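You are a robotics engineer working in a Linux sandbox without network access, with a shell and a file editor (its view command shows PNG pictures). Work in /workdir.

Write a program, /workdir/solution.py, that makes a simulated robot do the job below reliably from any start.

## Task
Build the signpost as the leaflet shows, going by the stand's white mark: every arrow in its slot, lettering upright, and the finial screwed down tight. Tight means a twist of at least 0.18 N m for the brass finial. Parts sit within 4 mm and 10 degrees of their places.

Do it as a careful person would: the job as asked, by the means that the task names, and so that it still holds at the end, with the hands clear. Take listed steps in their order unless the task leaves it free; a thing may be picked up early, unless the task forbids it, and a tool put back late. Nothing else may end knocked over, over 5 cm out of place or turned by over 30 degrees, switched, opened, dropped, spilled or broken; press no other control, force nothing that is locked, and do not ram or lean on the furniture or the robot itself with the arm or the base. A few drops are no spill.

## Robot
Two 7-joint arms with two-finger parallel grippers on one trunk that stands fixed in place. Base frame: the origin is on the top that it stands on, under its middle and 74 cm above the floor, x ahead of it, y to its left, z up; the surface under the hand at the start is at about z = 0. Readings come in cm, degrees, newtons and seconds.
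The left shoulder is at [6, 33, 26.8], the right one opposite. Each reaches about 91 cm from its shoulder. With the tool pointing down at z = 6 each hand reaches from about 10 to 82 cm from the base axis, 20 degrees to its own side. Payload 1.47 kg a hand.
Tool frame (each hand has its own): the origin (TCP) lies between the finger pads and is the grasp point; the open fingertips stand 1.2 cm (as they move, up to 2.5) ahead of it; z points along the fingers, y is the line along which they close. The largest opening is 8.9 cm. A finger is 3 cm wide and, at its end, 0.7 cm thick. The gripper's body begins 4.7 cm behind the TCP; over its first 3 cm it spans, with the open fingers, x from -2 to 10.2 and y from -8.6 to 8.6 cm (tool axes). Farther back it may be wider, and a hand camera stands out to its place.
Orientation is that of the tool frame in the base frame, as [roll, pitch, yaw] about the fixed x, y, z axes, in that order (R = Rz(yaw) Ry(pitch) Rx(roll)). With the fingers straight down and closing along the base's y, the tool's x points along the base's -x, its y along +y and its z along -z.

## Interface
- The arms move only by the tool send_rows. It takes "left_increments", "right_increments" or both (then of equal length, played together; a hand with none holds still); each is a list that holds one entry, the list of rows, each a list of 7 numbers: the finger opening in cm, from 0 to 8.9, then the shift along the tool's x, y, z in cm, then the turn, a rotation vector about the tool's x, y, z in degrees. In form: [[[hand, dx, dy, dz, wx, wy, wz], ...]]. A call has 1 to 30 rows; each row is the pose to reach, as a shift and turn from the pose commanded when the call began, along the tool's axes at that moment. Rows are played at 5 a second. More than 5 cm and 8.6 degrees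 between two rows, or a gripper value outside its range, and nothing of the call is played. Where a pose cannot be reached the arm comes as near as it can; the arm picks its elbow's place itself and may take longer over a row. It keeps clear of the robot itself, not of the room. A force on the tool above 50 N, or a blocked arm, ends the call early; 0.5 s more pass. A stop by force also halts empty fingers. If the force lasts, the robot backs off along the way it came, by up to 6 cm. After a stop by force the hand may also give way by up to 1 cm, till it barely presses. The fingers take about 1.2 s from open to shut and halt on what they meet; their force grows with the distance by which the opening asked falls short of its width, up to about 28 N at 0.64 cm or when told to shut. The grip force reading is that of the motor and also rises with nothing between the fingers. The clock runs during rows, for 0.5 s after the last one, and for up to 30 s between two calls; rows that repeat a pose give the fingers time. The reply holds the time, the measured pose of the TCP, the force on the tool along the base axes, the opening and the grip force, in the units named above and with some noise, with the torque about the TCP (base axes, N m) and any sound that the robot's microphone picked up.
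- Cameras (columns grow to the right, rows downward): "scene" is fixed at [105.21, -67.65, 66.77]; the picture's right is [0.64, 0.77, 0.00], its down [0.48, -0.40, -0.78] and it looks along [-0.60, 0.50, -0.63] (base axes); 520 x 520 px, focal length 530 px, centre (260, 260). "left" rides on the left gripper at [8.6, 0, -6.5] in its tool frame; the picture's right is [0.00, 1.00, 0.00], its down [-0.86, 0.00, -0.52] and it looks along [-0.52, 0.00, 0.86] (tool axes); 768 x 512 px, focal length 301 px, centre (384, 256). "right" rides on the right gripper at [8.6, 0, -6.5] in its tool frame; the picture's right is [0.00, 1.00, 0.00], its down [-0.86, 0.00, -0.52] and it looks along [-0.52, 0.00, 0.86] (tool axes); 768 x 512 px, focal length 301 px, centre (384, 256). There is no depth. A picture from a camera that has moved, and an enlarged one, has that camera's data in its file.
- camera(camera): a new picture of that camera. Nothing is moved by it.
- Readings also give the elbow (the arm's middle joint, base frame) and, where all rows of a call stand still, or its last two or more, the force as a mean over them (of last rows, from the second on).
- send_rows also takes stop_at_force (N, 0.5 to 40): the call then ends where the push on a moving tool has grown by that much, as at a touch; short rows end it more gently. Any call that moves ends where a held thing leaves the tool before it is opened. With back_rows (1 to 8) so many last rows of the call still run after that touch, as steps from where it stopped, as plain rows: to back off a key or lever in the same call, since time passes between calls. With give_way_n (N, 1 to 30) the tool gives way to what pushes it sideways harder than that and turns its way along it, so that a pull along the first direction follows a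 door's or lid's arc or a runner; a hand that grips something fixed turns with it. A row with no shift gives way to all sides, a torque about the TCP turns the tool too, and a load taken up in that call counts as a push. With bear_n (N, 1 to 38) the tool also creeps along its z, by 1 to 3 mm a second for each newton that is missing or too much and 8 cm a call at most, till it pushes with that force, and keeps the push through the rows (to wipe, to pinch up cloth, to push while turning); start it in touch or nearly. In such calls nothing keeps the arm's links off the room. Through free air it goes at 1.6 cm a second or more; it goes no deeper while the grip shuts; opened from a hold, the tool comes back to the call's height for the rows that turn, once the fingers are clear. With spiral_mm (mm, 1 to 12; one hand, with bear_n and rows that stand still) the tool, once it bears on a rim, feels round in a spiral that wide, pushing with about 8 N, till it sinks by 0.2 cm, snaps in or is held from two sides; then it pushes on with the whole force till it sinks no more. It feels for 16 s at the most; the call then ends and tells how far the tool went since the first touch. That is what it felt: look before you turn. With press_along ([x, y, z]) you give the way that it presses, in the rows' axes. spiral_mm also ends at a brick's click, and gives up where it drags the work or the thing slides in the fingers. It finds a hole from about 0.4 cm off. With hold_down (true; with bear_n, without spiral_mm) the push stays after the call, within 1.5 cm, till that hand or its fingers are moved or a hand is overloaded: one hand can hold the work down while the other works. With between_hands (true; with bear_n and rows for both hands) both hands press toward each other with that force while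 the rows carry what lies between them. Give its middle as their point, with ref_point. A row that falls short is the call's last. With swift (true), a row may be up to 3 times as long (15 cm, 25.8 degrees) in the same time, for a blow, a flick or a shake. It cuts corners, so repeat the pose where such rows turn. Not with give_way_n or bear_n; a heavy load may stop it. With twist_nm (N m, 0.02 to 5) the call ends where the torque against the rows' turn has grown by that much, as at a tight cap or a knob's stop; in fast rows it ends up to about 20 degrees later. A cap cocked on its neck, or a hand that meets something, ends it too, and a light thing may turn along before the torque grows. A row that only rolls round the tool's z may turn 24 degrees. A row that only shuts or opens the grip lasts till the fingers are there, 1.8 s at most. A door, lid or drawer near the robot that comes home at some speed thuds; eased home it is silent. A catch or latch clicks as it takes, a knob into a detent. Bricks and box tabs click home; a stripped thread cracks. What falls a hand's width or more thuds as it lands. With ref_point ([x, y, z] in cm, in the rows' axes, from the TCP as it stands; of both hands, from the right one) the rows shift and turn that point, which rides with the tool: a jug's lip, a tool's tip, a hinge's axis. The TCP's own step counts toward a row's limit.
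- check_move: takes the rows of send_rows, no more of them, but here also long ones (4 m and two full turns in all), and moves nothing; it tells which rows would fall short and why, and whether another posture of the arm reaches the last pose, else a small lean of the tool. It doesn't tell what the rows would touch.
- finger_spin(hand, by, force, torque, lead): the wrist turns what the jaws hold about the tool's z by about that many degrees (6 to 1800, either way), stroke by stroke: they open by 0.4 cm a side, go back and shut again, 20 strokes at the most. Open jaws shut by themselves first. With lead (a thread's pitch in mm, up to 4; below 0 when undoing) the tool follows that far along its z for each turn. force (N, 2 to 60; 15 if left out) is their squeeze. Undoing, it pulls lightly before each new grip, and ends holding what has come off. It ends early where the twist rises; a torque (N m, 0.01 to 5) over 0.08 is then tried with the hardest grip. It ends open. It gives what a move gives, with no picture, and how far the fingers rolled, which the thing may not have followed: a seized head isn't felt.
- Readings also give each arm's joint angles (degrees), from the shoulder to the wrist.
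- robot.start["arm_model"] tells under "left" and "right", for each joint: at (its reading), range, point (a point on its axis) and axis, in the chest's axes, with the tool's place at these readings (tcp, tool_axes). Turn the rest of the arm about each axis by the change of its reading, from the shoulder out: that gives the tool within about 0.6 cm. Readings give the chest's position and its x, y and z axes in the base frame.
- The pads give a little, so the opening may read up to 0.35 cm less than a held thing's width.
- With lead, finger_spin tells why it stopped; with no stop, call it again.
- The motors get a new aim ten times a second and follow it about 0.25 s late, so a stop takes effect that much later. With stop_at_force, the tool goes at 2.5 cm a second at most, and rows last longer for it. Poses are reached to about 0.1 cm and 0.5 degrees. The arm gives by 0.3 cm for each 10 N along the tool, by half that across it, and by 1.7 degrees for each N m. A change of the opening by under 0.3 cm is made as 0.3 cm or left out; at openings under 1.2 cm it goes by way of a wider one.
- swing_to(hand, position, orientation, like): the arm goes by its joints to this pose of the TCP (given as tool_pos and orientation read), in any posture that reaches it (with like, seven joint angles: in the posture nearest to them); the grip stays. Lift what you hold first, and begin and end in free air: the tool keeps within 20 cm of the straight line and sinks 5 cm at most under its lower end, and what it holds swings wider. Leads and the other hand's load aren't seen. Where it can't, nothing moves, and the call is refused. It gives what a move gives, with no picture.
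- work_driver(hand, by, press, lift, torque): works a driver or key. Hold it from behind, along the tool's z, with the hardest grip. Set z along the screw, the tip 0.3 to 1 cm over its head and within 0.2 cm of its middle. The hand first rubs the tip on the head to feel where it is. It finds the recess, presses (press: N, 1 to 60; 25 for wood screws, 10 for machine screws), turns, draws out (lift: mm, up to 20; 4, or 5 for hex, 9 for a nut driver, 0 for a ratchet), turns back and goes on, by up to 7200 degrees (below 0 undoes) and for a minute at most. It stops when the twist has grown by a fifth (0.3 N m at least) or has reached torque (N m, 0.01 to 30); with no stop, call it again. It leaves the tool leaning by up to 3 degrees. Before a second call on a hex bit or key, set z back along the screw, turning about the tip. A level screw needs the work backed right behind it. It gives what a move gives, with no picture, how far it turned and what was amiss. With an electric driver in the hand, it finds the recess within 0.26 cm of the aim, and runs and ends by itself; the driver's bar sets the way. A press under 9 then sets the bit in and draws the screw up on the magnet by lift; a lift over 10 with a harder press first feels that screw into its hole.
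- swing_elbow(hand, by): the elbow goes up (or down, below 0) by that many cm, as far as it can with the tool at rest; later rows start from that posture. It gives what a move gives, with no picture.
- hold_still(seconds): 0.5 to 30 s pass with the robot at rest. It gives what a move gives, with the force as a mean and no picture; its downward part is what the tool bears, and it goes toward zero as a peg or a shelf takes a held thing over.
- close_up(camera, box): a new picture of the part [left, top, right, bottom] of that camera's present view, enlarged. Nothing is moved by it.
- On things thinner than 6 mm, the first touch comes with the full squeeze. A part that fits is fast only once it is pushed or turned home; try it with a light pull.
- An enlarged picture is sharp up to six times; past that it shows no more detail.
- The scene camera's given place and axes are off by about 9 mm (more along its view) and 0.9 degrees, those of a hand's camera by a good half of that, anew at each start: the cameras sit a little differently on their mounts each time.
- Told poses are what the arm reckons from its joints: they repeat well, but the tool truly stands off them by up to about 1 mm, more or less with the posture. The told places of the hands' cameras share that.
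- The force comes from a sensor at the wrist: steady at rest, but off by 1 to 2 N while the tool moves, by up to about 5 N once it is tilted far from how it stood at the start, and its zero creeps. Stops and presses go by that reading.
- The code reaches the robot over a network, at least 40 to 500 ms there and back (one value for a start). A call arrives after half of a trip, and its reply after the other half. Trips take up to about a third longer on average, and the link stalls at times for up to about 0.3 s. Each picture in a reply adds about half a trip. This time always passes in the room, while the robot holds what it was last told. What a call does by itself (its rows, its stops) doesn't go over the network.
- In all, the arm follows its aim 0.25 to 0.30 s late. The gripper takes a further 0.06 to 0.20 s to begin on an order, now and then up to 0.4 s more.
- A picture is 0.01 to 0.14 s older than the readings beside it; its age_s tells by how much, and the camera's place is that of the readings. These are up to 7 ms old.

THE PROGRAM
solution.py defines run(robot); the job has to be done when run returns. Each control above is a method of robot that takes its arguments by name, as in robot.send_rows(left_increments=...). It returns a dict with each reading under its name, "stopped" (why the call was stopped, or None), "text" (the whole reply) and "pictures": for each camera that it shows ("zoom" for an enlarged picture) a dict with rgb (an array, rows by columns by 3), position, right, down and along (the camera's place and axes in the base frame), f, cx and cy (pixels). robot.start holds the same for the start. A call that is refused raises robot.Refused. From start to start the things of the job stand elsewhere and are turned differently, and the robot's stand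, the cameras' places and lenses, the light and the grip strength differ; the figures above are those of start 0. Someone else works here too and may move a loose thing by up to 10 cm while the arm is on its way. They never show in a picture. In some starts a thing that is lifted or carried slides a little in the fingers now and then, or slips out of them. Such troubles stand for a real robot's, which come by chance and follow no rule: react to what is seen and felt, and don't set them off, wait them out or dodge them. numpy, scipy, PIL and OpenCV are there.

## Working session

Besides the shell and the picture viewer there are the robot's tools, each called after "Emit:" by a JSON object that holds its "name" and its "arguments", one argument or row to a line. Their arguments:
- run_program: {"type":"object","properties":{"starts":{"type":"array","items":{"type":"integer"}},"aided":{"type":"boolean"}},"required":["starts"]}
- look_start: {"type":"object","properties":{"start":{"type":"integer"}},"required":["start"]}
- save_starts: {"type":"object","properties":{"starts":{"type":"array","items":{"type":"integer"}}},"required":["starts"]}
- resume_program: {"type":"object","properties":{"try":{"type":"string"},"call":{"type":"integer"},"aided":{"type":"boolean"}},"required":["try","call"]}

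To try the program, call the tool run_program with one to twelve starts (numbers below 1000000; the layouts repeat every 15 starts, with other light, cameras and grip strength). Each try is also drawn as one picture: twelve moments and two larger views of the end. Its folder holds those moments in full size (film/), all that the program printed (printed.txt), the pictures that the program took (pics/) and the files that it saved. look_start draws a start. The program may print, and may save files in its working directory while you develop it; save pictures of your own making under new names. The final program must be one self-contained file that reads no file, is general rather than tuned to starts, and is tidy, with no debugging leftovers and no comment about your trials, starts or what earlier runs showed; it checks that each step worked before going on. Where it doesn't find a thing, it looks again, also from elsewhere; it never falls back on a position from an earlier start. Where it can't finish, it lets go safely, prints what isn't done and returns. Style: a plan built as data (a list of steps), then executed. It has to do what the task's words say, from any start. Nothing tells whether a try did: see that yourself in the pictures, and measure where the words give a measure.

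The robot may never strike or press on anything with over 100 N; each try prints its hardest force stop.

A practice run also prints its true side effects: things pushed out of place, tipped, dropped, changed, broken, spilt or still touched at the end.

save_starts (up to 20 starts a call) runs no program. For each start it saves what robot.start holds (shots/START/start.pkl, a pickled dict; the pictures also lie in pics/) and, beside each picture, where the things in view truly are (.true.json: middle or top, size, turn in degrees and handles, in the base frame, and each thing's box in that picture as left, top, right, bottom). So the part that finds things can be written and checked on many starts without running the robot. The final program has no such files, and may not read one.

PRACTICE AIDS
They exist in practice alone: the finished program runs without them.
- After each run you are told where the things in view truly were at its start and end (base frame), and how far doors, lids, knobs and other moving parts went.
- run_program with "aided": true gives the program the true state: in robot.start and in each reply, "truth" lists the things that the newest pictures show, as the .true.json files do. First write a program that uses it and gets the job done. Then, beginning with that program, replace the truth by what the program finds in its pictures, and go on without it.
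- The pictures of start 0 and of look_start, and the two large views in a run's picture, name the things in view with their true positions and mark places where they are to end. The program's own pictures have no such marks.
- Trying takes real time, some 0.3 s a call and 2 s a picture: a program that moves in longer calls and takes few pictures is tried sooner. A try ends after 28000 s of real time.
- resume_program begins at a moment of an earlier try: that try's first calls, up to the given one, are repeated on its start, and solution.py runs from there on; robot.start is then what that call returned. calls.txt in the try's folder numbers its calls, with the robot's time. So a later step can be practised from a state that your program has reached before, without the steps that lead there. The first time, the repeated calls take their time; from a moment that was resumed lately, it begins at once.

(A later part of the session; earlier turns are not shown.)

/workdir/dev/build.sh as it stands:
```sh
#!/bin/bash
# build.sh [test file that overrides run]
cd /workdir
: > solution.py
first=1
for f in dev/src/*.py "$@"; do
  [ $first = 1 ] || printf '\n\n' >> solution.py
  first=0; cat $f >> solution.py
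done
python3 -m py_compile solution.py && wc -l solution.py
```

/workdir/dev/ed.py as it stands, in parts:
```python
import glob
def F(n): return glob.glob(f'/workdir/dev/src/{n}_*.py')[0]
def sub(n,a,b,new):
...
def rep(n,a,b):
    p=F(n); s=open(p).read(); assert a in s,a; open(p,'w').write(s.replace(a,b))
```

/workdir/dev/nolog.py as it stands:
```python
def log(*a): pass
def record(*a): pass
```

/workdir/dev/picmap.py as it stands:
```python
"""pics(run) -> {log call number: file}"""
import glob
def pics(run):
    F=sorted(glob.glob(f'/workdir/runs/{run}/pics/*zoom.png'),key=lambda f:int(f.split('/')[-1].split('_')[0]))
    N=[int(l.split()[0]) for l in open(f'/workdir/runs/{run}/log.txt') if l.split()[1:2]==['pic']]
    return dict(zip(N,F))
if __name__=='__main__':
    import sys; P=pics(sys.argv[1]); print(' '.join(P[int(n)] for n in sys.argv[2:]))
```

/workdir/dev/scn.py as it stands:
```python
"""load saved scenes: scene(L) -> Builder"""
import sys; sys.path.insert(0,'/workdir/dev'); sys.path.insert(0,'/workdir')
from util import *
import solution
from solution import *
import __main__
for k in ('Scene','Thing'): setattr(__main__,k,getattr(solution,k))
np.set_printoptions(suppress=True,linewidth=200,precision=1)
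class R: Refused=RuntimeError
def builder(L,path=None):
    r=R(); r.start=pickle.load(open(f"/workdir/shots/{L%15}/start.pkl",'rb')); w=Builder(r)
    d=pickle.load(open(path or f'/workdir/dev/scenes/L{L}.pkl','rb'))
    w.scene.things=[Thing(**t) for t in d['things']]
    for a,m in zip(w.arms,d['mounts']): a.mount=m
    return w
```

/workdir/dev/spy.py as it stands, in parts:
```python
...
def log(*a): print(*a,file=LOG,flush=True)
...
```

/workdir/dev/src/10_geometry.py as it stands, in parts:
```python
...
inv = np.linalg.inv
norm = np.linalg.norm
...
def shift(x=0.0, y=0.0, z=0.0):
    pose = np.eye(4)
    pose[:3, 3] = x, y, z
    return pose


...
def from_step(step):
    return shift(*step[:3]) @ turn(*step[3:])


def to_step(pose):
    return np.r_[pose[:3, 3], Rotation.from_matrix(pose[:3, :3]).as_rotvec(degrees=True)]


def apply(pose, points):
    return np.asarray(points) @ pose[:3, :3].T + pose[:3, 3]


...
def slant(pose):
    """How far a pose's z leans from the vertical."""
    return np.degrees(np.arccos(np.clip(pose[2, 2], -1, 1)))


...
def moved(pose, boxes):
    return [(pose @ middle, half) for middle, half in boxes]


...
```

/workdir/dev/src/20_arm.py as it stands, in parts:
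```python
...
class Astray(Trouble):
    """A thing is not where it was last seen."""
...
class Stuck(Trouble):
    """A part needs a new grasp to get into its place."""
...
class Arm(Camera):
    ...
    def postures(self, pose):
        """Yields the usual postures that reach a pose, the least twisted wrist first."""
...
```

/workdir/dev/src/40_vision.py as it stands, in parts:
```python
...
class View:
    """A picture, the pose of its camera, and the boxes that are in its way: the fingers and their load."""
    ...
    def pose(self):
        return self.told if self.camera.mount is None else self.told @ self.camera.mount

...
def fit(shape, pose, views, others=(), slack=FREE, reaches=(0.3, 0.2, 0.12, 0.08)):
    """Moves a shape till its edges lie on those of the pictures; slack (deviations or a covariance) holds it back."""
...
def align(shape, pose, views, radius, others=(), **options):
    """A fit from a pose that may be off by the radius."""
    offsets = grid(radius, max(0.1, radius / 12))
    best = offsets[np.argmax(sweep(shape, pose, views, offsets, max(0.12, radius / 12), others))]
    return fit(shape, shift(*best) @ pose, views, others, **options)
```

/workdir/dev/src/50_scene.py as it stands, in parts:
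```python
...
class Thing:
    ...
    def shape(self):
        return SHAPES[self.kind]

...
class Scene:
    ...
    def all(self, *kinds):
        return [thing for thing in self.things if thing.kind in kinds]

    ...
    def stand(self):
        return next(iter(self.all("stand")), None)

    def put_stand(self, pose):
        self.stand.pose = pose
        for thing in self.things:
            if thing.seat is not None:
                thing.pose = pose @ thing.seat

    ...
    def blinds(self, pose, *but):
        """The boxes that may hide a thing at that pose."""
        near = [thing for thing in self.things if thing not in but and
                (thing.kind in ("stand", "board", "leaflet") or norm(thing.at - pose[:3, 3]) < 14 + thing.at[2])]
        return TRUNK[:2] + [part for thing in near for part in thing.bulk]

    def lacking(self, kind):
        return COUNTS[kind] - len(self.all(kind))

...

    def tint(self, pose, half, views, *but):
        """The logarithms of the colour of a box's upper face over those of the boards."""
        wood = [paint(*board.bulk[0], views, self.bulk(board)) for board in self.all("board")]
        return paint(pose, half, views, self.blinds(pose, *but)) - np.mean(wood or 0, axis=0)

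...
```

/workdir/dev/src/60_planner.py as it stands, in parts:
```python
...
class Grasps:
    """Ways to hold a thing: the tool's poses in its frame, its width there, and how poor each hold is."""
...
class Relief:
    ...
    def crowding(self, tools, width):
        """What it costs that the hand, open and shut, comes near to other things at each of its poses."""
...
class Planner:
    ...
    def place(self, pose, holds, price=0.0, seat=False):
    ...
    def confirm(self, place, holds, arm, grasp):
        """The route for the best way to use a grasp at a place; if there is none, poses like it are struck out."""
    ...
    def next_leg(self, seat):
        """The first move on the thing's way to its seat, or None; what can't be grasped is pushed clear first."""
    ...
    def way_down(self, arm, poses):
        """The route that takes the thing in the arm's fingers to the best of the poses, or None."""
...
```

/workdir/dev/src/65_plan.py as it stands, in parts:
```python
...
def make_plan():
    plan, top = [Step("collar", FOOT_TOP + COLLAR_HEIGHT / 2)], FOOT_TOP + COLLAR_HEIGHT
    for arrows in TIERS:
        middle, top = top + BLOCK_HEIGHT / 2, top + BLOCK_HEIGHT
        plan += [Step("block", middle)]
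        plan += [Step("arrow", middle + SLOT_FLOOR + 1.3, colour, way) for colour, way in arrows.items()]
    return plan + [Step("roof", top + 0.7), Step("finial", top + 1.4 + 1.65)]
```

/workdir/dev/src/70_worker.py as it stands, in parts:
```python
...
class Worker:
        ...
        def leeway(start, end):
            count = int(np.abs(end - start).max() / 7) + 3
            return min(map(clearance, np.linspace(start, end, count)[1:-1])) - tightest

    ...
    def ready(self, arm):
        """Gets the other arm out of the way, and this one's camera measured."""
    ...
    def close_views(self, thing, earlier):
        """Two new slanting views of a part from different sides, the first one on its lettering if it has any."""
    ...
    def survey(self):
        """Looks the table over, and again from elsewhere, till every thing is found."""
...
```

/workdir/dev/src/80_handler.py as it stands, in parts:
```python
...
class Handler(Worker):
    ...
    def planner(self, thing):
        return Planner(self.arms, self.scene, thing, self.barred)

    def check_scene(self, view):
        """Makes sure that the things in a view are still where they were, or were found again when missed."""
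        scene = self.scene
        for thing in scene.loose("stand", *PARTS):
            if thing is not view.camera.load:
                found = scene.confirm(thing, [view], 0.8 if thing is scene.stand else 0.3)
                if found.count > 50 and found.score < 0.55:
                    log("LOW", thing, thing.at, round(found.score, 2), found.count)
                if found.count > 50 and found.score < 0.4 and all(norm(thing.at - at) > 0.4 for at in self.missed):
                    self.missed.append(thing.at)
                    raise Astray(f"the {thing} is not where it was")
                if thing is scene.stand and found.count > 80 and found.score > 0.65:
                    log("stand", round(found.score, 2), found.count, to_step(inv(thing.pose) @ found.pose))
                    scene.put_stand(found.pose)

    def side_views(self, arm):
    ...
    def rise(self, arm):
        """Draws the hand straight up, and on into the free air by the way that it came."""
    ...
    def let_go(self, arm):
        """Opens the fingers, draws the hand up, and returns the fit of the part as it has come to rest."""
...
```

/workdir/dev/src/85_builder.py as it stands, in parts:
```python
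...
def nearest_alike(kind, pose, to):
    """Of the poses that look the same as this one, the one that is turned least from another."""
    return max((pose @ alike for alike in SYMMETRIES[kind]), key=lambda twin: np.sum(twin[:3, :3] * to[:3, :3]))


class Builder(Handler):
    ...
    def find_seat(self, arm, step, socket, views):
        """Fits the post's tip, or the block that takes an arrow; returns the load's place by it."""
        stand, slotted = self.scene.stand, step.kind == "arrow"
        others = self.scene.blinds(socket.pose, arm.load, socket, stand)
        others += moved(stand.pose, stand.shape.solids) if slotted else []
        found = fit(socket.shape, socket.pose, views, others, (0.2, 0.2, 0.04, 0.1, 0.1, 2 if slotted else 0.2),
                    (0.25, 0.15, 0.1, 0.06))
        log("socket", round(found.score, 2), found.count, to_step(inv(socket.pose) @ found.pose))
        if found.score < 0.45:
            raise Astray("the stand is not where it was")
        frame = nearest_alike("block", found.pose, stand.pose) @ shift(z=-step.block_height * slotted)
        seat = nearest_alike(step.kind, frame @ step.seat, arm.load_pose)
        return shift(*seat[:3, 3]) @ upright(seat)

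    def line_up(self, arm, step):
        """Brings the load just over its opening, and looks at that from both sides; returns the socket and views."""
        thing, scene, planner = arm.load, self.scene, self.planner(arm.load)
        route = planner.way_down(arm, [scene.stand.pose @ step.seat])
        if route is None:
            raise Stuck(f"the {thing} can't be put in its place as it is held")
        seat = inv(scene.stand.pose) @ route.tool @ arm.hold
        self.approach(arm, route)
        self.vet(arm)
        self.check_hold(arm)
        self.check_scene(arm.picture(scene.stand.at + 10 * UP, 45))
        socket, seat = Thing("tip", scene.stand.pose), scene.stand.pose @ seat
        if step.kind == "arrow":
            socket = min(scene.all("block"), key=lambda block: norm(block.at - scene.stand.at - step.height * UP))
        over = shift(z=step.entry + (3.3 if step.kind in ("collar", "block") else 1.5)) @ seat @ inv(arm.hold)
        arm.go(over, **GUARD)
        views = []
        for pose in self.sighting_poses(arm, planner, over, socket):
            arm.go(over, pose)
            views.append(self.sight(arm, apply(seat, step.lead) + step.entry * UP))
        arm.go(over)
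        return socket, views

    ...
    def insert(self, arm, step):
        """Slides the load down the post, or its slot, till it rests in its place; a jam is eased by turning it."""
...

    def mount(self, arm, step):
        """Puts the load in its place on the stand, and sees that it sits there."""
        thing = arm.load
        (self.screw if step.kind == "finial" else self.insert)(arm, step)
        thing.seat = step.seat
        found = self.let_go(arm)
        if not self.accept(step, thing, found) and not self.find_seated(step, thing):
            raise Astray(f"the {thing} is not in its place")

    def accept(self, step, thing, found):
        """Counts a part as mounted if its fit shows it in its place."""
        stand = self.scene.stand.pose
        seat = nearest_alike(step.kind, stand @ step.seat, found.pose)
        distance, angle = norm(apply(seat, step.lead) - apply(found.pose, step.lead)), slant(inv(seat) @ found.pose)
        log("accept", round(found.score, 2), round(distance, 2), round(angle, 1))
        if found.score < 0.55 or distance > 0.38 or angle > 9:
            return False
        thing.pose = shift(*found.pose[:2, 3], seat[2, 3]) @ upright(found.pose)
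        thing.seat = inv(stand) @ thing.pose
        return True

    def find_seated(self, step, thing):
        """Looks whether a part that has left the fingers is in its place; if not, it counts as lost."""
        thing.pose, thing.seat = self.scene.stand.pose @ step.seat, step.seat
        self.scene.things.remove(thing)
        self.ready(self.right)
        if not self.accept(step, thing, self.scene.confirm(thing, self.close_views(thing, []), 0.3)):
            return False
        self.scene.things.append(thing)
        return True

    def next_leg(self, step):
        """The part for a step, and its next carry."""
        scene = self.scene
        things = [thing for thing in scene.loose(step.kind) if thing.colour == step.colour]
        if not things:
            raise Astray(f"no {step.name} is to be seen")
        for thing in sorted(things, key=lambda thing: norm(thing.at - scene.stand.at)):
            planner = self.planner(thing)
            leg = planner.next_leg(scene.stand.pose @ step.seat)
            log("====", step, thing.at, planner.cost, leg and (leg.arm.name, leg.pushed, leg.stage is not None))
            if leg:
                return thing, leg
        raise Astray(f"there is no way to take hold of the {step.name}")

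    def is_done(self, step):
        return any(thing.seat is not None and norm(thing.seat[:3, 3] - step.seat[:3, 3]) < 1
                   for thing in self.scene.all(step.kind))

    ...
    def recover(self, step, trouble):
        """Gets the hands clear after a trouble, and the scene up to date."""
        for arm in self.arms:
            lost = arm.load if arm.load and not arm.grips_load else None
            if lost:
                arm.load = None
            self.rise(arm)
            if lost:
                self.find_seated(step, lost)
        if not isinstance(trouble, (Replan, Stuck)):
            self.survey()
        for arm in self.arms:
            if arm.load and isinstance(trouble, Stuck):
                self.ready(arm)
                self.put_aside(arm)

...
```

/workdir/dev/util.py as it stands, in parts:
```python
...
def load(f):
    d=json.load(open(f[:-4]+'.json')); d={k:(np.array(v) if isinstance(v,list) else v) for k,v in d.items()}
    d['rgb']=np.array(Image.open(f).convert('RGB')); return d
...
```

```bash
cd /workdir && for f in runs/034_start*/log.txt runs/03[01]_start*/log.txt; do grep -v '^[0-9 ]' $f | awk -v f=$f '/^left/{l=$2" "$3} /^accept/{ if (p) print f, l, prev, "=>", $0; p=1; prev=$0; next} {p=0}' | sed 's/runs.//; s/.log.txt//' | cut -c1-150; done; cat > dev/e114.py <<'E'
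from scn import *
w=builder(114,'/workdir/runs/034_start114/s3.pkl')
step=make_plan()[3]
thing,leg=w.next_leg(step)
arm=leg.arm; print(step,arm.name,leg.hold,leg.width)
arm.span=leg.width; arm.load=thing
P=w.planner(thing)
seat=w.scene.stand.pose@step.seat
for d in [(0,0,0),(0,.04,0),(0,-.04,0),(-.03,.04,-.02),(.03,0,0),(-.03,0,0),(0,0,.03),(0,0,-.03)]:
    arm.hold=shift(*d)@leg.hold
    holds=Grasps(inv(arm.hold)[None],np.array([arm.span]),np.zeros(1))
    pl=P.place(seat,holds); 
    print(d,pl.costs.ravel(),P.relief.crowding(pl.tools[0],arm.span),P.way_down(arm,[seat]) is not None)
E
dev/build.sh dev/nolog.py; cd dev && python3 e114.py
```

```text
034_start112 collar 0.8 accept 0.8 0.62 1.2 => accept 0.77 0.26 0.4
034_start112 pink arrow accept 0.83 0.44 0.9 => accept 0.82 0.17 1.8
034_start114 finial 0.68 accept 0.68 0.43 1.3 => accept 0.7 0.09 0.7
034_start118 black arrow accept 0.83 0.41 1.2 => accept 0.77 0.06 1.6
034_start140 purple arrow accept 0.84 0.46 1.1 => accept 0.82 0.13 1.6
030_start39 purple arrow accept 0.63 1.08 8.2 => accept 0.52 0.48 4.2
030_start40 black arrow accept 0.86 0.47 3.1 => accept 0.79 0.08 2.2
030_start41 green arrow accept 0.79 0.63 2.3 => accept 0.85 0.12 2.1
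030_start43 black arrow accept 0.88 0.39 1.4 => accept 0.84 0.05 1.6
030_start44 black arrow accept 0.89 0.39 1.4 => accept 0.77 0.08 2.0
031_start46 green arrow accept 0.81 0.51 2.0 => accept 0.84 0.1 1.9
031_start52 green arrow accept 0.85 0.38 1.7 => accept 0.79 0.11 1.8
031_start52 white arrow accept 0.85 0.55 0.8 => accept 0.89 0.11 1.5
031_start52 pink arrow accept 0.88 0.46 1.2 => accept 0.87 0.07 1.2
031_start52 black arrow accept 0.84 0.51 2.1 => accept 0.72 0.1 2.4
031_start54 pink arrow accept 0.66 0.45 5.7 => accept 0.79 0.07 1.0
031_start54 black arrow accept 0.76 0.56 2.8 => accept 0.83 0.06 2.1
031_start59 purple arrow accept 0.87 0.38 1.7 => accept 0.83 0.12 2.0
031_start59 black arrow accept 0.83 0.66 3.0 => accept 0.8 0.1 1.9
2417 solution.py
blue arrow at 9.3 cm right [[-0.9 -0.   0.4  2.3]
 [-0.   1.   0.   0. ]
 [-0.4  0.  -0.9  3. ]
 [ 0.   0.   0.   1. ]] 1.2
(0, 0, 0) [0.7 0.5] [0.] True
(0, 0.04, 0) [0.7 0.5] [0.] True
(0, -0.04, 0) [0.7 0.5] [0.] True
(-0.03, 0.04, -0.02) [0.7 0.5] [0.] True
(0.03, 0, 0) [0.7 0.5] [0.] True
(-0.03, 0, 0) [0.7 0.5] [0.] True
(0, 0, 0.03) [0.7 0.5] [0.] True
(0, 0, -0.03) [0.7 0.5] [0.] True
```

```bash
cd /workdir && cat > dev/e114.py <<'E'
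from scn import *
w=builder(114,'/workdir/runs/034_start114/s3.pkl')
step=make_plan()[3]
thing,leg=w.next_leg(step)
arm=leg.arm; print(step,arm.name,leg.hold,leg.width, w.planner(thing).__dict__.keys())
arm.span=leg.width; arm.load=thing
P=w.planner(thing)
seat=w.scene.stand.pose@step.seat
rng=np.random.default_rng(0)
for k in range(12):
    d=rng.normal(size=6)*[.05,.05,.05,.3,.3,.3]
    arm.hold=from_step(d)@leg.hold
    holds=Grasps(inv(arm.hold)[None],np.array([arm.span]),np.zeros(1))
    pl=P.place(seat,holds); 
    r=P.way_down(arm,[seat])
    tool=pl.tools[0,0]
    print(np.round(d,2).tolist(),pl.costs.ravel(),r is not None, [ (j, round(arm.leeway(j,P.room),2)) for j in arm.postures(tool)], r and r.joints)
E
cd dev && python3 e114.py; awk '/==== blue arrow/{f=1} f' ../runs/034_start114/log.txt | head -24 | cut -c1-260
```

```text
blue arrow at 9.3 cm right [[-0.9 -0.   0.4  2.3]
 [-0.   1.   0.   0. ]
 [-0.4  0.  -0.9  3. ]
 [ 0.   0.   0.   1. ]] 1.2 dict_keys(['arms', 'scene', 'thing', 'barred', 'room', 'relief', 'routes', 'stages'])
[0.01, -0.01, 0.03, 0.03, -0.16, 0.11] [0.7 0.5] True [(array([ 48.7,  41. , -20.9,  78.7,   9.3,  85. , 166. ]), np.float64(7.53)), (array([  -0. ,   52.5,   54. ,   76.7,  -36.9,   93.7, -166. ]), np.float64(5.02))] [ 43.1  43.8 -22.1  39.    9.9 121.2 166. ]
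[0.07, 0.05, -0.04, -0.38, -0.19, 0.01] [0.7 0.5] True [(array([ 49.2,  41.2, -21.5,  78.6,   9.3,  84.9, 166. ]), np.float64(7.54)), (array([   0.3,   52.4,   53.5,   76.7,  -36.9,   93.6, -166. ]), np.float64(5.08))] [ 43.4  43.7 -22.2  39.4   9.6 120.9 166. ]
[-0.12, -0.01, -0.06, -0.22, -0.16, -0.09] [0.7 0.5] True [(array([ 49.5,  40.8, -21.7,  79.3,   9.5,  84.7, 166. ]), np.float64(7.37)), (array([   0.1,   51.8,   53.2,   77.4,  -36.3,   93.1, -166. ]), np.float64(5.15))] [ 43.9  42.8 -22.7  41.    9.7 120.3 166. ]
[0.02, 0.05, -0.01, 0.41, -0.2, 0.11] [0.7 0.6] True [(array([ 48.1,  41. , -20.3,  78.5,   9.3,  85.1, 166. ]), np.float64(7.53)), (array([  -0.4,   52.8,   54.4,   76.6,  -36.9,   93.8, -166. ]), np.float64(4.92))] [ 42.7  44.  -22.   38.7  10.2 121.4 166. ]
[0.05, 0.0, -0.04, -0.28, -0.14, 0.07] [0.7 0.5] True [(array([ 49.1,  41.1, -21.3,  78.8,   9.3,  84.8, 166. ]), np.float64(7.51)), (array([   0.2,   52.3,   53.6,   76.9,  -36.9,   93.5, -166. ]), np.float64(5.08))] [ 43.4  43.5 -22.2  39.7   9.6 120.7 166. ]
[-0.05, -0.01, -0.01, 0.16, 0.06, 0.11] [0.7 0.5] True [(array([ 48.7,  40.6, -20.8,  79.3,   9.3,  84.6, 166. ]), np.float64(7.4)), (array([  -0.4,   52.2,   54. ,   77.4,  -36.7,   93.1, -166. ]), np.float64(5.02))] [ 43.3  42.8 -22.   40.7   9.8 120.2 166. ]
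[-0.03, -0.01, 0.04, 0.45, -0.38, 0.45] [0.8 0.6] True [(array([ 47.6,  41. , -19.5,  78.3,   8.8,  85.4, 166. ]), np.float64(7.55)), (array([  -0.6,   53.3,   55.2,   76.3,  -37.5,   94.4, -166. ]), np.float64(4.83))] [ 42.1  44.3 -20.9  37.8   9.7 121.9 166. ]
[0.07, 0.04, 0.01, -0.09, 0.44, 0.59] [0.7 0.5] True [(array([ 48. ,  40.3, -19.6,  79.5,   8.4,  84. , 166. ]), np.float64(7.42)), (array([  -0.9,   52.7,   55.1,   77.5,  -37.7,   93.2, -166. ]), np.float64(4.9))] [ 42.8  42.3 -20.2  41.4   8.4 119.4 166. ]
[0.09, 0.07, 0.02, -0.36, -0.0, 0.2] [0.7 0.5] True [(array([ 48.9,  41. , -20.9,  78.8,   9. ,  84.7, 166. ]), np.float64(7.54)), (array([   0. ,   52.5,   54. ,   76.8,  -37.3,   93.6, -166. ]), np.float64(5.02))] [ 43.1  43.5 -21.5  39.5   9.2 120.6 166. ]
[-0.06, 0.02, 0.02, 0.21, -0.36, -0.2] [0.7 0.5] True [(array([ 49. ,  41.2, -21.5,  78.5,   9.7,  85.4, 166. ]), np.float64(7.51)), (array([   0.2,   52.3,   53.5,   76.7,  -36.3,   93.7, -166. ]), np.float64(5.07))] [ 43.2  44.1 -23.1  38.6  10.7 121.6 166. ]
[-0.02, -0.06, 0.09, -0.15, 0.1, -0.08] [0.7 0.5] True [(array([ 49.5,  40.8, -21.7,  79.1,   9.6,  84.7, 166. ]), np.float64(7.48)), (array([   0.2,   51.8,   53.3,   77.3,  -36.3,   93. , -166. ]), np.float64(5.16))] [ 43.8  43.2 -23.   40.1  10.1 120.5 166. ]
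[0.08, 0.07, 0.03, -0.66, 0.02, 0.21] [0.7 0.6] True [(array([ 49.2,  41. , -21.3,  78.9,   8.9,  84.6, 166. ]), np.float64(7.54)), (array([   0.2,   52.3,   53.8,   76.9,  -37.3,   93.5, -166. ]), np.float64(5.08))] [ 43.3  43.3 -21.5  39.8   8.8 120.5 166. ]
==== blue arrow at 9.3 cm [ 68.11 -32.21   3.02] 2.3290397437821406 ('right', False, False)
193 send_rows right {'rows': 3, 'last': [8.9, 0.0, 0.0, -0.0, 0.0, 0.0, -0.0]} -> [38.72, -3.7, 32.28] [179.6, -29.9, -48.7] F [-0.3, 0.3, 0.0] T [-0.05, -0.06, 0.0] o 8.83 0.0 
194 swing_to right {'position': [67.2, -31.3, 31.7], 'orientation': [180.0, -30.0, -45.0], 'like': [6.5, 12.2, 2.9, 95.0, -29.4, 57.9, 66.9]} -> [67.3, -31.43, 31.74] [-179.9, -29.7, -45.0] F [-0.3, 0.1, -0.6] T [-0.05, -0.08, 0.0] o 8.83 0.0 
195 pic right None None
196 send_rows right {'rows': 3, 'last': [2.1, 0.0, 0.0, 0.0, 0.0, -0.0, -0.0]} -> [67.23, -31.35, 31.75] [-179.9, -29.7, -45.0] F [-0.2, -0.2, -0.3] T [-0.01, -0.07, 0.02] o 2.03 0.0 
197 check right ok
198 send_rows right {'stop_at_force': 7, 'rows': 6, 'last': [2.1, -9.14, -0.01, 15.84, 0.0, -0.0, -0.0]} -> [67.21, -31.4, 13.43] [180.0, -29.7, -44.9] F [-0.6, 0.1, -0.2] T [-0.04, -0.12, 0.03] o 2.03 0.0 
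199 pic right None None
sight blue arrow 0.88 183 [-0.03 -0.01 -0.01 -0.02  0.04  0.05]
200 send_rows right {'stop_at_force': 7, 'rows': 2, 'last': [2.1, -2.48, -0.01, 4.35, 0.05, 0.04, -0.03]} -> [67.25, -31.33, 8.47] [-179.9, -29.7, -44.9] F [0.0, 0.3, -0.1] T [-0.06, -0.02, -0.02] o 2.03 0.1 
201 send_rows right {'stop_at_force': 7, 'rows': 1, 'last': [2.1, -1.75, 0.0, 3.03, 0.0, -0.0, 0.0]} -> [67.22, -31.29, 4.97] [-179.9, -30.2, -44.9] F [-0.3, 0.2, -0.2] T [-0.06, -0.08, 0.0] o 2.03 0.0 
202 send_rows right {'rows': 3, 'last': [0.0, 0.0, 0.0, 0.0, 0.0, -0.0, 0.0]} -> [67.21, -31.31, 4.97] [-179.9, -30.2, -45.0] F [0.0, 0.3, -0.1] T [-0.05, -0.05, 0.0] o 1.2 28.5 
grip 1.2 1.2 28.5
203 send_rows right {'rows': 15, 'last': [0.0, 13.38, 0.01, -23.22, -0.05, -0.04, 0.03]} -> [67.24, -31.31, 31.72] [180.0, -30.1, -44.9] F [-0.2, 0.0, -0.5] T [-0.04, -0.06, 0.0] o 1.2 28.6 
204 pic right None None
hold blue arrow 1 0.89 57 [-0.03  0.04 -0.02 -0.07 -0.03  0.06] loose 0.89 [-0.03  0.04 -0.02 -0.07 -0.03  0.06]
TROUBLE blue arrow at 9.3 cm the blue arrow can't be put in its place as it is held
205 swing_to right {'position': [44.2, -25.6, 31.8], 'orientation': [-179.9, -30.2, -120.0], 'like': [22.1, 1.2, 0.7, 101.3, -18.2, 101.7, 142.9]} -> [44.18, -25.66, 31.84] [-179.8, -30.2, -120.0] F [-0.1, 0.3, 0.1] T [-0.04, -0.05, 0.01] o 1.2 27.7 
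206 check right ok
207 pic right None None
208 send_rows right {'stop_at_force': 7, 'rows': 8, 'last': [0.0, -12.58, 0.05, 21.6, 0.0, 0.0, -0.0]} -> [44.25, -25.65, 6.76] [-179.9, -30.2, -119.8] F [-0.4, 0.5, -0.1] T [-0.07, -0.09, 0.05] o 1.2 28.0 
209 pic right None None
hold blue arrow 1 0.85 57 [-0.03  0.04 -0.02 -0.03  0.02 -0.03] loose 0.88 [-0.14  0.04  0.1   0.05 -0.5   0.04]
210 send_rows right {'stop_at_force': 7, 'rows': 1, 'last': [0.0, -1.31, -0.01, 2.25, -0.04, -0.04, 0.08]} -> [44.2, -25.69, 4.17] [-179.9, -30.2, -119.8] F [-0.6, 0.2, -0.6] T [-0.06, -0.09, 0.05] o 1.2 27.4 
```

```bash
cd /workdir && cat dev/ed.py && cp -r dev/src dev/src_034 && cat > /tmp/p.py <<'E'
import sys; sys.path.insert(0,'/workdir/dev')
from ed import *
rep('50_scene','''    def tint(self, pose, half, views, *but):''','''    def follow_stand(self, views):
        """Fits the stand, which the work may have nudged, and takes the new pose if it is clear; returns the fit."""
        found = self.confirm(self.stand, views, 0.8)
        if found.count > 80 and found.score > 0.65:
            log("stand", round(found.score, 2), found.count, to_step(inv(self.stand.pose) @ found.pose))
            self.put_stand(found.pose)
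        return found

    def tint(self, pose, half, views, *but):''')
rep('80_handler','''                found = scene.confirm(thing, [view], 0.8 if thing is scene.stand else 0.3)
''','''                found = scene.follow_stand([view]) if thing is scene.stand else scene.confirm(thing, [view], 0.3)
''')
rep('80_handler','''                if thing is scene.stand and found.count > 80 and found.score > 0.65:
                    log("stand", round(found.score, 2), found.count, to_step(inv(thing.pose) @ found.pose))
                    scene.put_stand(found.pose)
''','')
rep('85_builder','''        found = fit(socket.shape, socket.pose, views, others, (0.2, 0.2, 0.04, 0.1, 0.1, 2 if slotted else 0.2),
                    (0.25, 0.15, 0.1, 0.06))
''','''        slack, reaches = (0.2, 0.2, 0.04, 0.1, 0.1, 2 if slotted else 0.2), (0.25, 0.15, 0.1, 0.06)
        found = fit(socket.shape, socket.pose, views, others, slack, reaches)
        if found.score < 0.65:
            log("WIDER", round(found.score, 2))
            wider = align(socket.shape, socket.pose, views, 0.7, others, slack=slack, reaches=reaches)
            found = max(found, wider, key=lambda each: each.score)
''')
rep('85_builder','''        if route is None:
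            raise Stuck(f"the {thing} can't be put in its place as it is held")''','''        if route is None:
            self.barred.append((arm, scene.stand.pose @ step.seat @ inv(arm.hold)))
            raise Stuck(f"the {thing} can't be put in its place as it is held")''')
s=open('/workdir/dev/src/85_builder.py').read()
a=s.index('    def mount(self, arm, step):'); b=s.index('    def next_leg(self, step):')
s=s[:a]+'''    def mount(self, arm, step):
        """Puts the load in its place on the stand, and sees that it sits there."""
        thing = arm.load
        (self.screw if step.kind == "finial" else self.insert)(arm, step)
        thing.seat = step.seat
        found = self.let_go(arm)
        thing.pose = self.scene.stand.pose @ step.seat
        if not self.shows_seated(step, found):
            self.scene.things.remove(thing)
            if not self.find_seated(step):
                raise Astray(f"the {thing} is not in its place")

    def shows_seated(self, step, found):
        """Whether a part's fit shows it in its place."""
        seat = nearest_alike(step.kind, self.scene.stand.pose @ step.seat, found.pose)
        distance, angle = norm(apply(seat, step.lead) - apply(found.pose, step.lead)), slant(inv(seat) @ found.pose)
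        log("accept", round(found.score, 2), round(distance, 2), round(angle, 1))
        return found.score > 0.55 and distance < 0.38 and angle < 9

    def find_seated(self, step):
        """Looks from two sides whether a part that is lacking sits in its place, and if so counts it as mounted."""
        scene = self.scene
        self.ready(self.right)
        thing = Thing(step.kind, scene.stand.pose @ step.seat, colour=step.colour, seat=step.seat)
        views = self.close_views(thing, [])
        if views:
            scene.follow_stand(views)
            thing.pose = scene.stand.pose @ step.seat
            if self.shows_seated(step, scene.confirm(thing, views, 0.3)):
                scene.things.append(thing)
        return thing in scene.things

'''+s[b:]
open('/workdir/dev/src/85_builder.py','w').write(s)
rep('85_builder','''            lost = arm.load if arm.load and not arm.grips_load else None
            if lost:
                arm.load = None
            self.rise(arm)
            if lost:
                self.find_seated(step, lost)
        if not isinstance(trouble, (Replan, Stuck)):
            self.survey()
''','''            lost = arm.load and not arm.grips_load
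            if lost:
                self.scene.things.remove(arm.load)
                arm.load = None
            self.rise(arm)
            if lost:
                self.find_seated(step)
        if not isinstance(trouble, (Replan, Stuck)):
            self.survey()
            if self.scene.lacking(step.kind) and not self.is_done(step):
                self.find_seated(step)
''')
E
python3 /tmp/p.py && diff -r dev/src dev/src_034 | head -5; grep -n "thing.seat\|\.seat is" dev/src/*.py
```

```text
import glob
def F(n): return glob.glob(f'/workdir/dev/src/{n}_*.py')[0]
def sub(n,a,b,new):
    p=F(n); s=open(p).read(); i=s.index(a); j=s.index(b,i+1) if b else len(s); open(p,'w').write(s[:i]+new+s[j:])
def rep(n,a,b):
    p=F(n); s=open(p).read(); assert a in s,a; open(p,'w').write(s.replace(a,b))
dev/src/50_scene.py:48:        return [thing for thing in self.all(*kinds) if thing.seat is None]
dev/src/50_scene.py:57:            if thing.seat is not None:
dev/src/50_scene.py:58:                thing.pose = pose @ thing.seat
dev/src/50_scene.py:92:        return found if thing.seat is not None else laid_flat(thing.kind, found, views, others)
dev/src/85_builder.py:194:        thing.seat = step.seat
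dev/src/85_builder.py:208:        thing.seat = inv(stand) @ thing.pose
dev/src/85_builder.py:213:        thing.pose, thing.seat = self.scene.stand.pose @ step.seat, step.seat
dev/src/85_builder.py:236:        return any(thing.seat is not None and norm(thing.seat[:3, 3] - step.seat[:3, 3]) < 1Traceback (most recent call last):
  File "/tmp/p.py", line 3, in <module>
    rep('50_scene','''    def tint(self, pose, half, views, *but):''','''    def follow_stand(self, views):
    ~~~^^^^^^^^^^^^^^^^^^^^^^^^^^^^^^^^^^^^^^^^^^^^^^^^^^^^^^^^^^^^^^^^^^^^^^^^^^^^^^^^^^^^^^^^^^^^^^^^^^^^
            """Fits the stand, which the work may have nudged, and takes the new pose if it is clear; returns the fit."""
            ^^^^^^^^^^^^^^^^^^^^^^^^^^^^^^^^^^^^^^^^^^^^^^^^^^^^^^^^^^^^^^^^^^^^^^^^^^^^^^^^^^^^^^^^^^^^^^^^^^^^^^^^^^^^^
    ...<5 lines>...
    
    
        def tint(self, pose, half, views, *but):''')
        ^^^^^^^^^^^^^^^^^^^^^^^^^^^^^^^^^^^^^^^^^^^^
  File "/workdir/dev/ed.py", line 6, in rep
    p=F(n); s=open(p).read(); assert a in s,a; open(p,'w').write(s.replace(a,b))
  File "/workdir/dev/ed.py", line 2, in F
    def F(n): return glob.glob(f'/workdir/dev/src/{n}_*.py')[0]
                     ~~~~~~~~~~~~~~~~~~~~~~~~~~~~~~~~~~~~~~~^^^
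IndexError: list index out of range
```

```bash
cd /workdir && sed -i "s/rep('50_scene'/rep('50'/; s/rep('80_handler'/rep('80'/; s/rep('85_builder'/rep('85'/" /tmp/p.py && python3 /tmp/p.py && diff -r dev/src_034 dev/src | grep -c '^[<>]'; dev/build.sh dev/nolog.py; cat dev/resume.txt; cat > dev/e116.py <<'E'
from scn import *
import picmap, json, glob
np.set_printoptions(precision=2)
w=builder(116,'/workdir/runs/034_start116/s3.pkl')
P=picmap.pics('034_start116'); arm=w.right
from PIL import Image
def view(n):
    f=P[n]; d=json.load(open(f[:-4]+'.json')); return d,f
print(view(235))
E
cd dev && python3 e116.py; sed -n 1,40p util.py
```

```text
72
2431 solution.py

({'position': [50.94, -11.27, 25.89], 'right': [0.7579, 0.6524, 0.0059], 'down': [0.6488, -0.7528, -0.1111], 'along': [-0.0681, 0.0881, -0.9938], 'f': 478.0, 'cx': 461.9, 'cy': 201.9, 'age_s': 0.119}, '/workdir/runs/034_start116/pics/278_zoom.png')
import json,numpy as np,cv2,glob
from PIL import Image
def load(f):
    d=json.load(open(f[:-4]+'.json')); d={k:(np.array(v) if isinstance(v,list) else v) for k,v in d.items()}
    d['rgb']=np.array(Image.open(f).convert('RGB')); return d
def proj(p,X):
    X=np.array(X,float)-p['position']; z=X@p['along']
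    return np.stack([p['cx']+p['f']*(X@p['right'])/z,p['cy']+p['f']*(X@p['down'])/z],-1)
import sys,pickle,os
sys.path.insert(0,'/workdir')
from montage import mont
def draw(view,items,img=None,col=(0,255,255)):
    a=view.rgb.copy() if img is None else img
    for shape,pose in items:
        P,px,n,s=view.outline(shape,pose)
        for u in px: cv2.circle(a,(int(u[0]*16),int(u[1]*16)),14,col,-1,cv2.LINE_AA,4)
    return a
class FakeArm:
    mount=None
def truth(run):
    th={}
    for T in pickle.load(open(run+'/truth.pkl','rb')):
        for t in T: th[(t['name'],round(t['centre'][0]),round(t['centre'][1]))]=t
    return list(th.values())
RUNS=[f'runs/008_start{s}' for s in range(8)]+[f'runs/010_start{s}' for s in range(23,30)]
def survey_files(run):
    F=sorted(glob.glob(run+'/pics/*zoom.png')); return F[:4],F[-5:],(F[4] if len(F)>9 else None)
RUNS.append('runs/012_start32')
def survey_files(run):
    F=sorted(glob.glob(run+'/pics/*zoom.png'))
    if len(F)>=12: return F[:3]+F[4:7],F[7:12],F[3]
    return F[:4],F[-5:],(F[4] if len(F)>9 else None)

def close_files(run): return sorted(glob.glob(run+'/pics/*zoom.png'))[12:]

def survey_files(run):
    F=sorted(glob.glob(run+'/pics/*zoom.png')); n=6 if int(run.split('/')[-1][:3])>13 else 5
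    return F[:3]+F[4:7],F[7:7+n],F[3]
def close_files(run): return sorted(glob.glob(run+'/pics/*zoom.png'))[13:]
```

```bash
cd /workdir/dev && cat > e116.py <<'E'
from scn import *
import picmap, json, glob
np.set_printoptions(precision=2)
w=builder(116,'/workdir/runs/034_start116/s3.pkl')
P=picmap.pics('034_start116'); arm=w.right
views=[View(load(P[n]),arm) for n in (235,238)]
sc=w.scene; stand=sc.stand; socket=[b for b in sc.all('block') if b.seat is not None][0]
print('seat',socket.seat[:3,3])
others=sc.blinds(socket.pose,socket,stand)+moved(stand.pose,stand.shape.solids)
slack, reaches = (0.2, 0.2, 0.04, 0.1, 0.1, 2), (0.25, 0.15, 0.1, 0.06)
for name,pose in (('stored',socket.pose),('nominal',stand.pose@shift(z=9.1)),('far',shift(.4,.3,0)@socket.pose),('far2',shift(-.4,.3,0)@socket.pose)):
    a=fit(socket.shape,pose,views,others,slack,reaches); b=align(socket.shape,pose,views,0.7,others,slack=slack,reaches=reaches)
    print(name,round(a.score,2),a.pose[:3,3],round(b.score,2),b.pose[:3,3])
# stand from close views
for run,s in (('034_start112',1),('034_start112',12),('034_start118',14),('034_start140',11),('034_start114',16)):
    L=open(f'/workdir/runs/{run}/log.txt').read().split('\n')
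    idx=[i for i,l in enumerate(L) if l.startswith('accept')]
    for i,j in zip(idx,idx[1:]):
        if all(l[0].isdigit() for l in L[i+1:j]) and L[j+1].startswith('#### saved s'):
            k=L[j+1].split()[2]; w=builder(int(run.split('start')[1]),f'/workdir/runs/{run}/{k}.pkl'); P=picmap.pics(run)
            N=[int(l.split()[0]) for l in L[i+1:j] if l.split()[1]=='pic']
            views=[View(load(P[n]),w.right) for n in N[-2:]]
            step=make_plan()[int(k[1:])-1]
            th=min(w.scene.all(step.kind),key=lambda t:norm(t.at-apply(w.scene.stand.pose,step.seat[:3,3]))); w.scene.things.remove(th)
            old=w.scene.stand.pose; f=w.scene.follow_stand(views)
            th.pose=w.scene.stand.pose@step.seat; g=w.scene.confirm(th,views,0.3); seat=nearest_alike(step.kind,th.pose,g.pose)
            print(run,k,L[j],'| stand',round(f.score,2),f.count,to_step(inv(old)@f.pose),round(g.score,2),round(norm(apply(seat,step.lead)-apply(g.pose,step.lead)),2))
E
python3 e116.py | sort -u
```

```text
034_start112 s1 accept 0.77 0.26 0.4 | stand 0.71 776 [-0.02  0.13 -0.01  0.02 -0.02 -0.15] 0.76 0.19
034_start112 s13 accept 0.82 0.17 1.8 | stand 0.73 236 [-0.07  0.07  0.03  0.02 -0.02 -0.02] 0.82 0.16
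034_start114 s16 accept 0.7 0.09 0.7 | stand 0.68 262 [-0.01  0.03  0.   -0.02 -0.01 -0.1 ] 0.7 0.06
034_start118 s14 accept 0.77 0.06 1.6 | stand 0.76 223 [ 0.03 -0.01 -0.01  0.01  0.   -0.22] 0.78 0.14
034_start140 s11 accept 0.82 0.13 1.6 | stand 0.78 389 [-0.02 -0.05  0.01 -0.01  0.01 -0.01] 0.83 0.1
far 0.25 [ 45.23 -10.91   9.07] 0.72 [ 44.77 -10.96   9.12]
far2 0.45 [ 44.65 -10.97   9.05] 0.72 [ 44.77 -10.96   9.12]
nominal 0.71 [ 44.77 -10.96   9.12] 0.71 [ 44.77 -10.96   9.12]
seat [-0.1  -0.23  9.1 ]
stored 0.65 [ 44.78 -10.98   9.11] 0.72 [ 44.77 -10.96   9.12]
```

```bash
cd /workdir && dev/build.sh dev/spy.py dev/t_build.py && python3 -c "import solution"
```

```text
2481 solution.py
```

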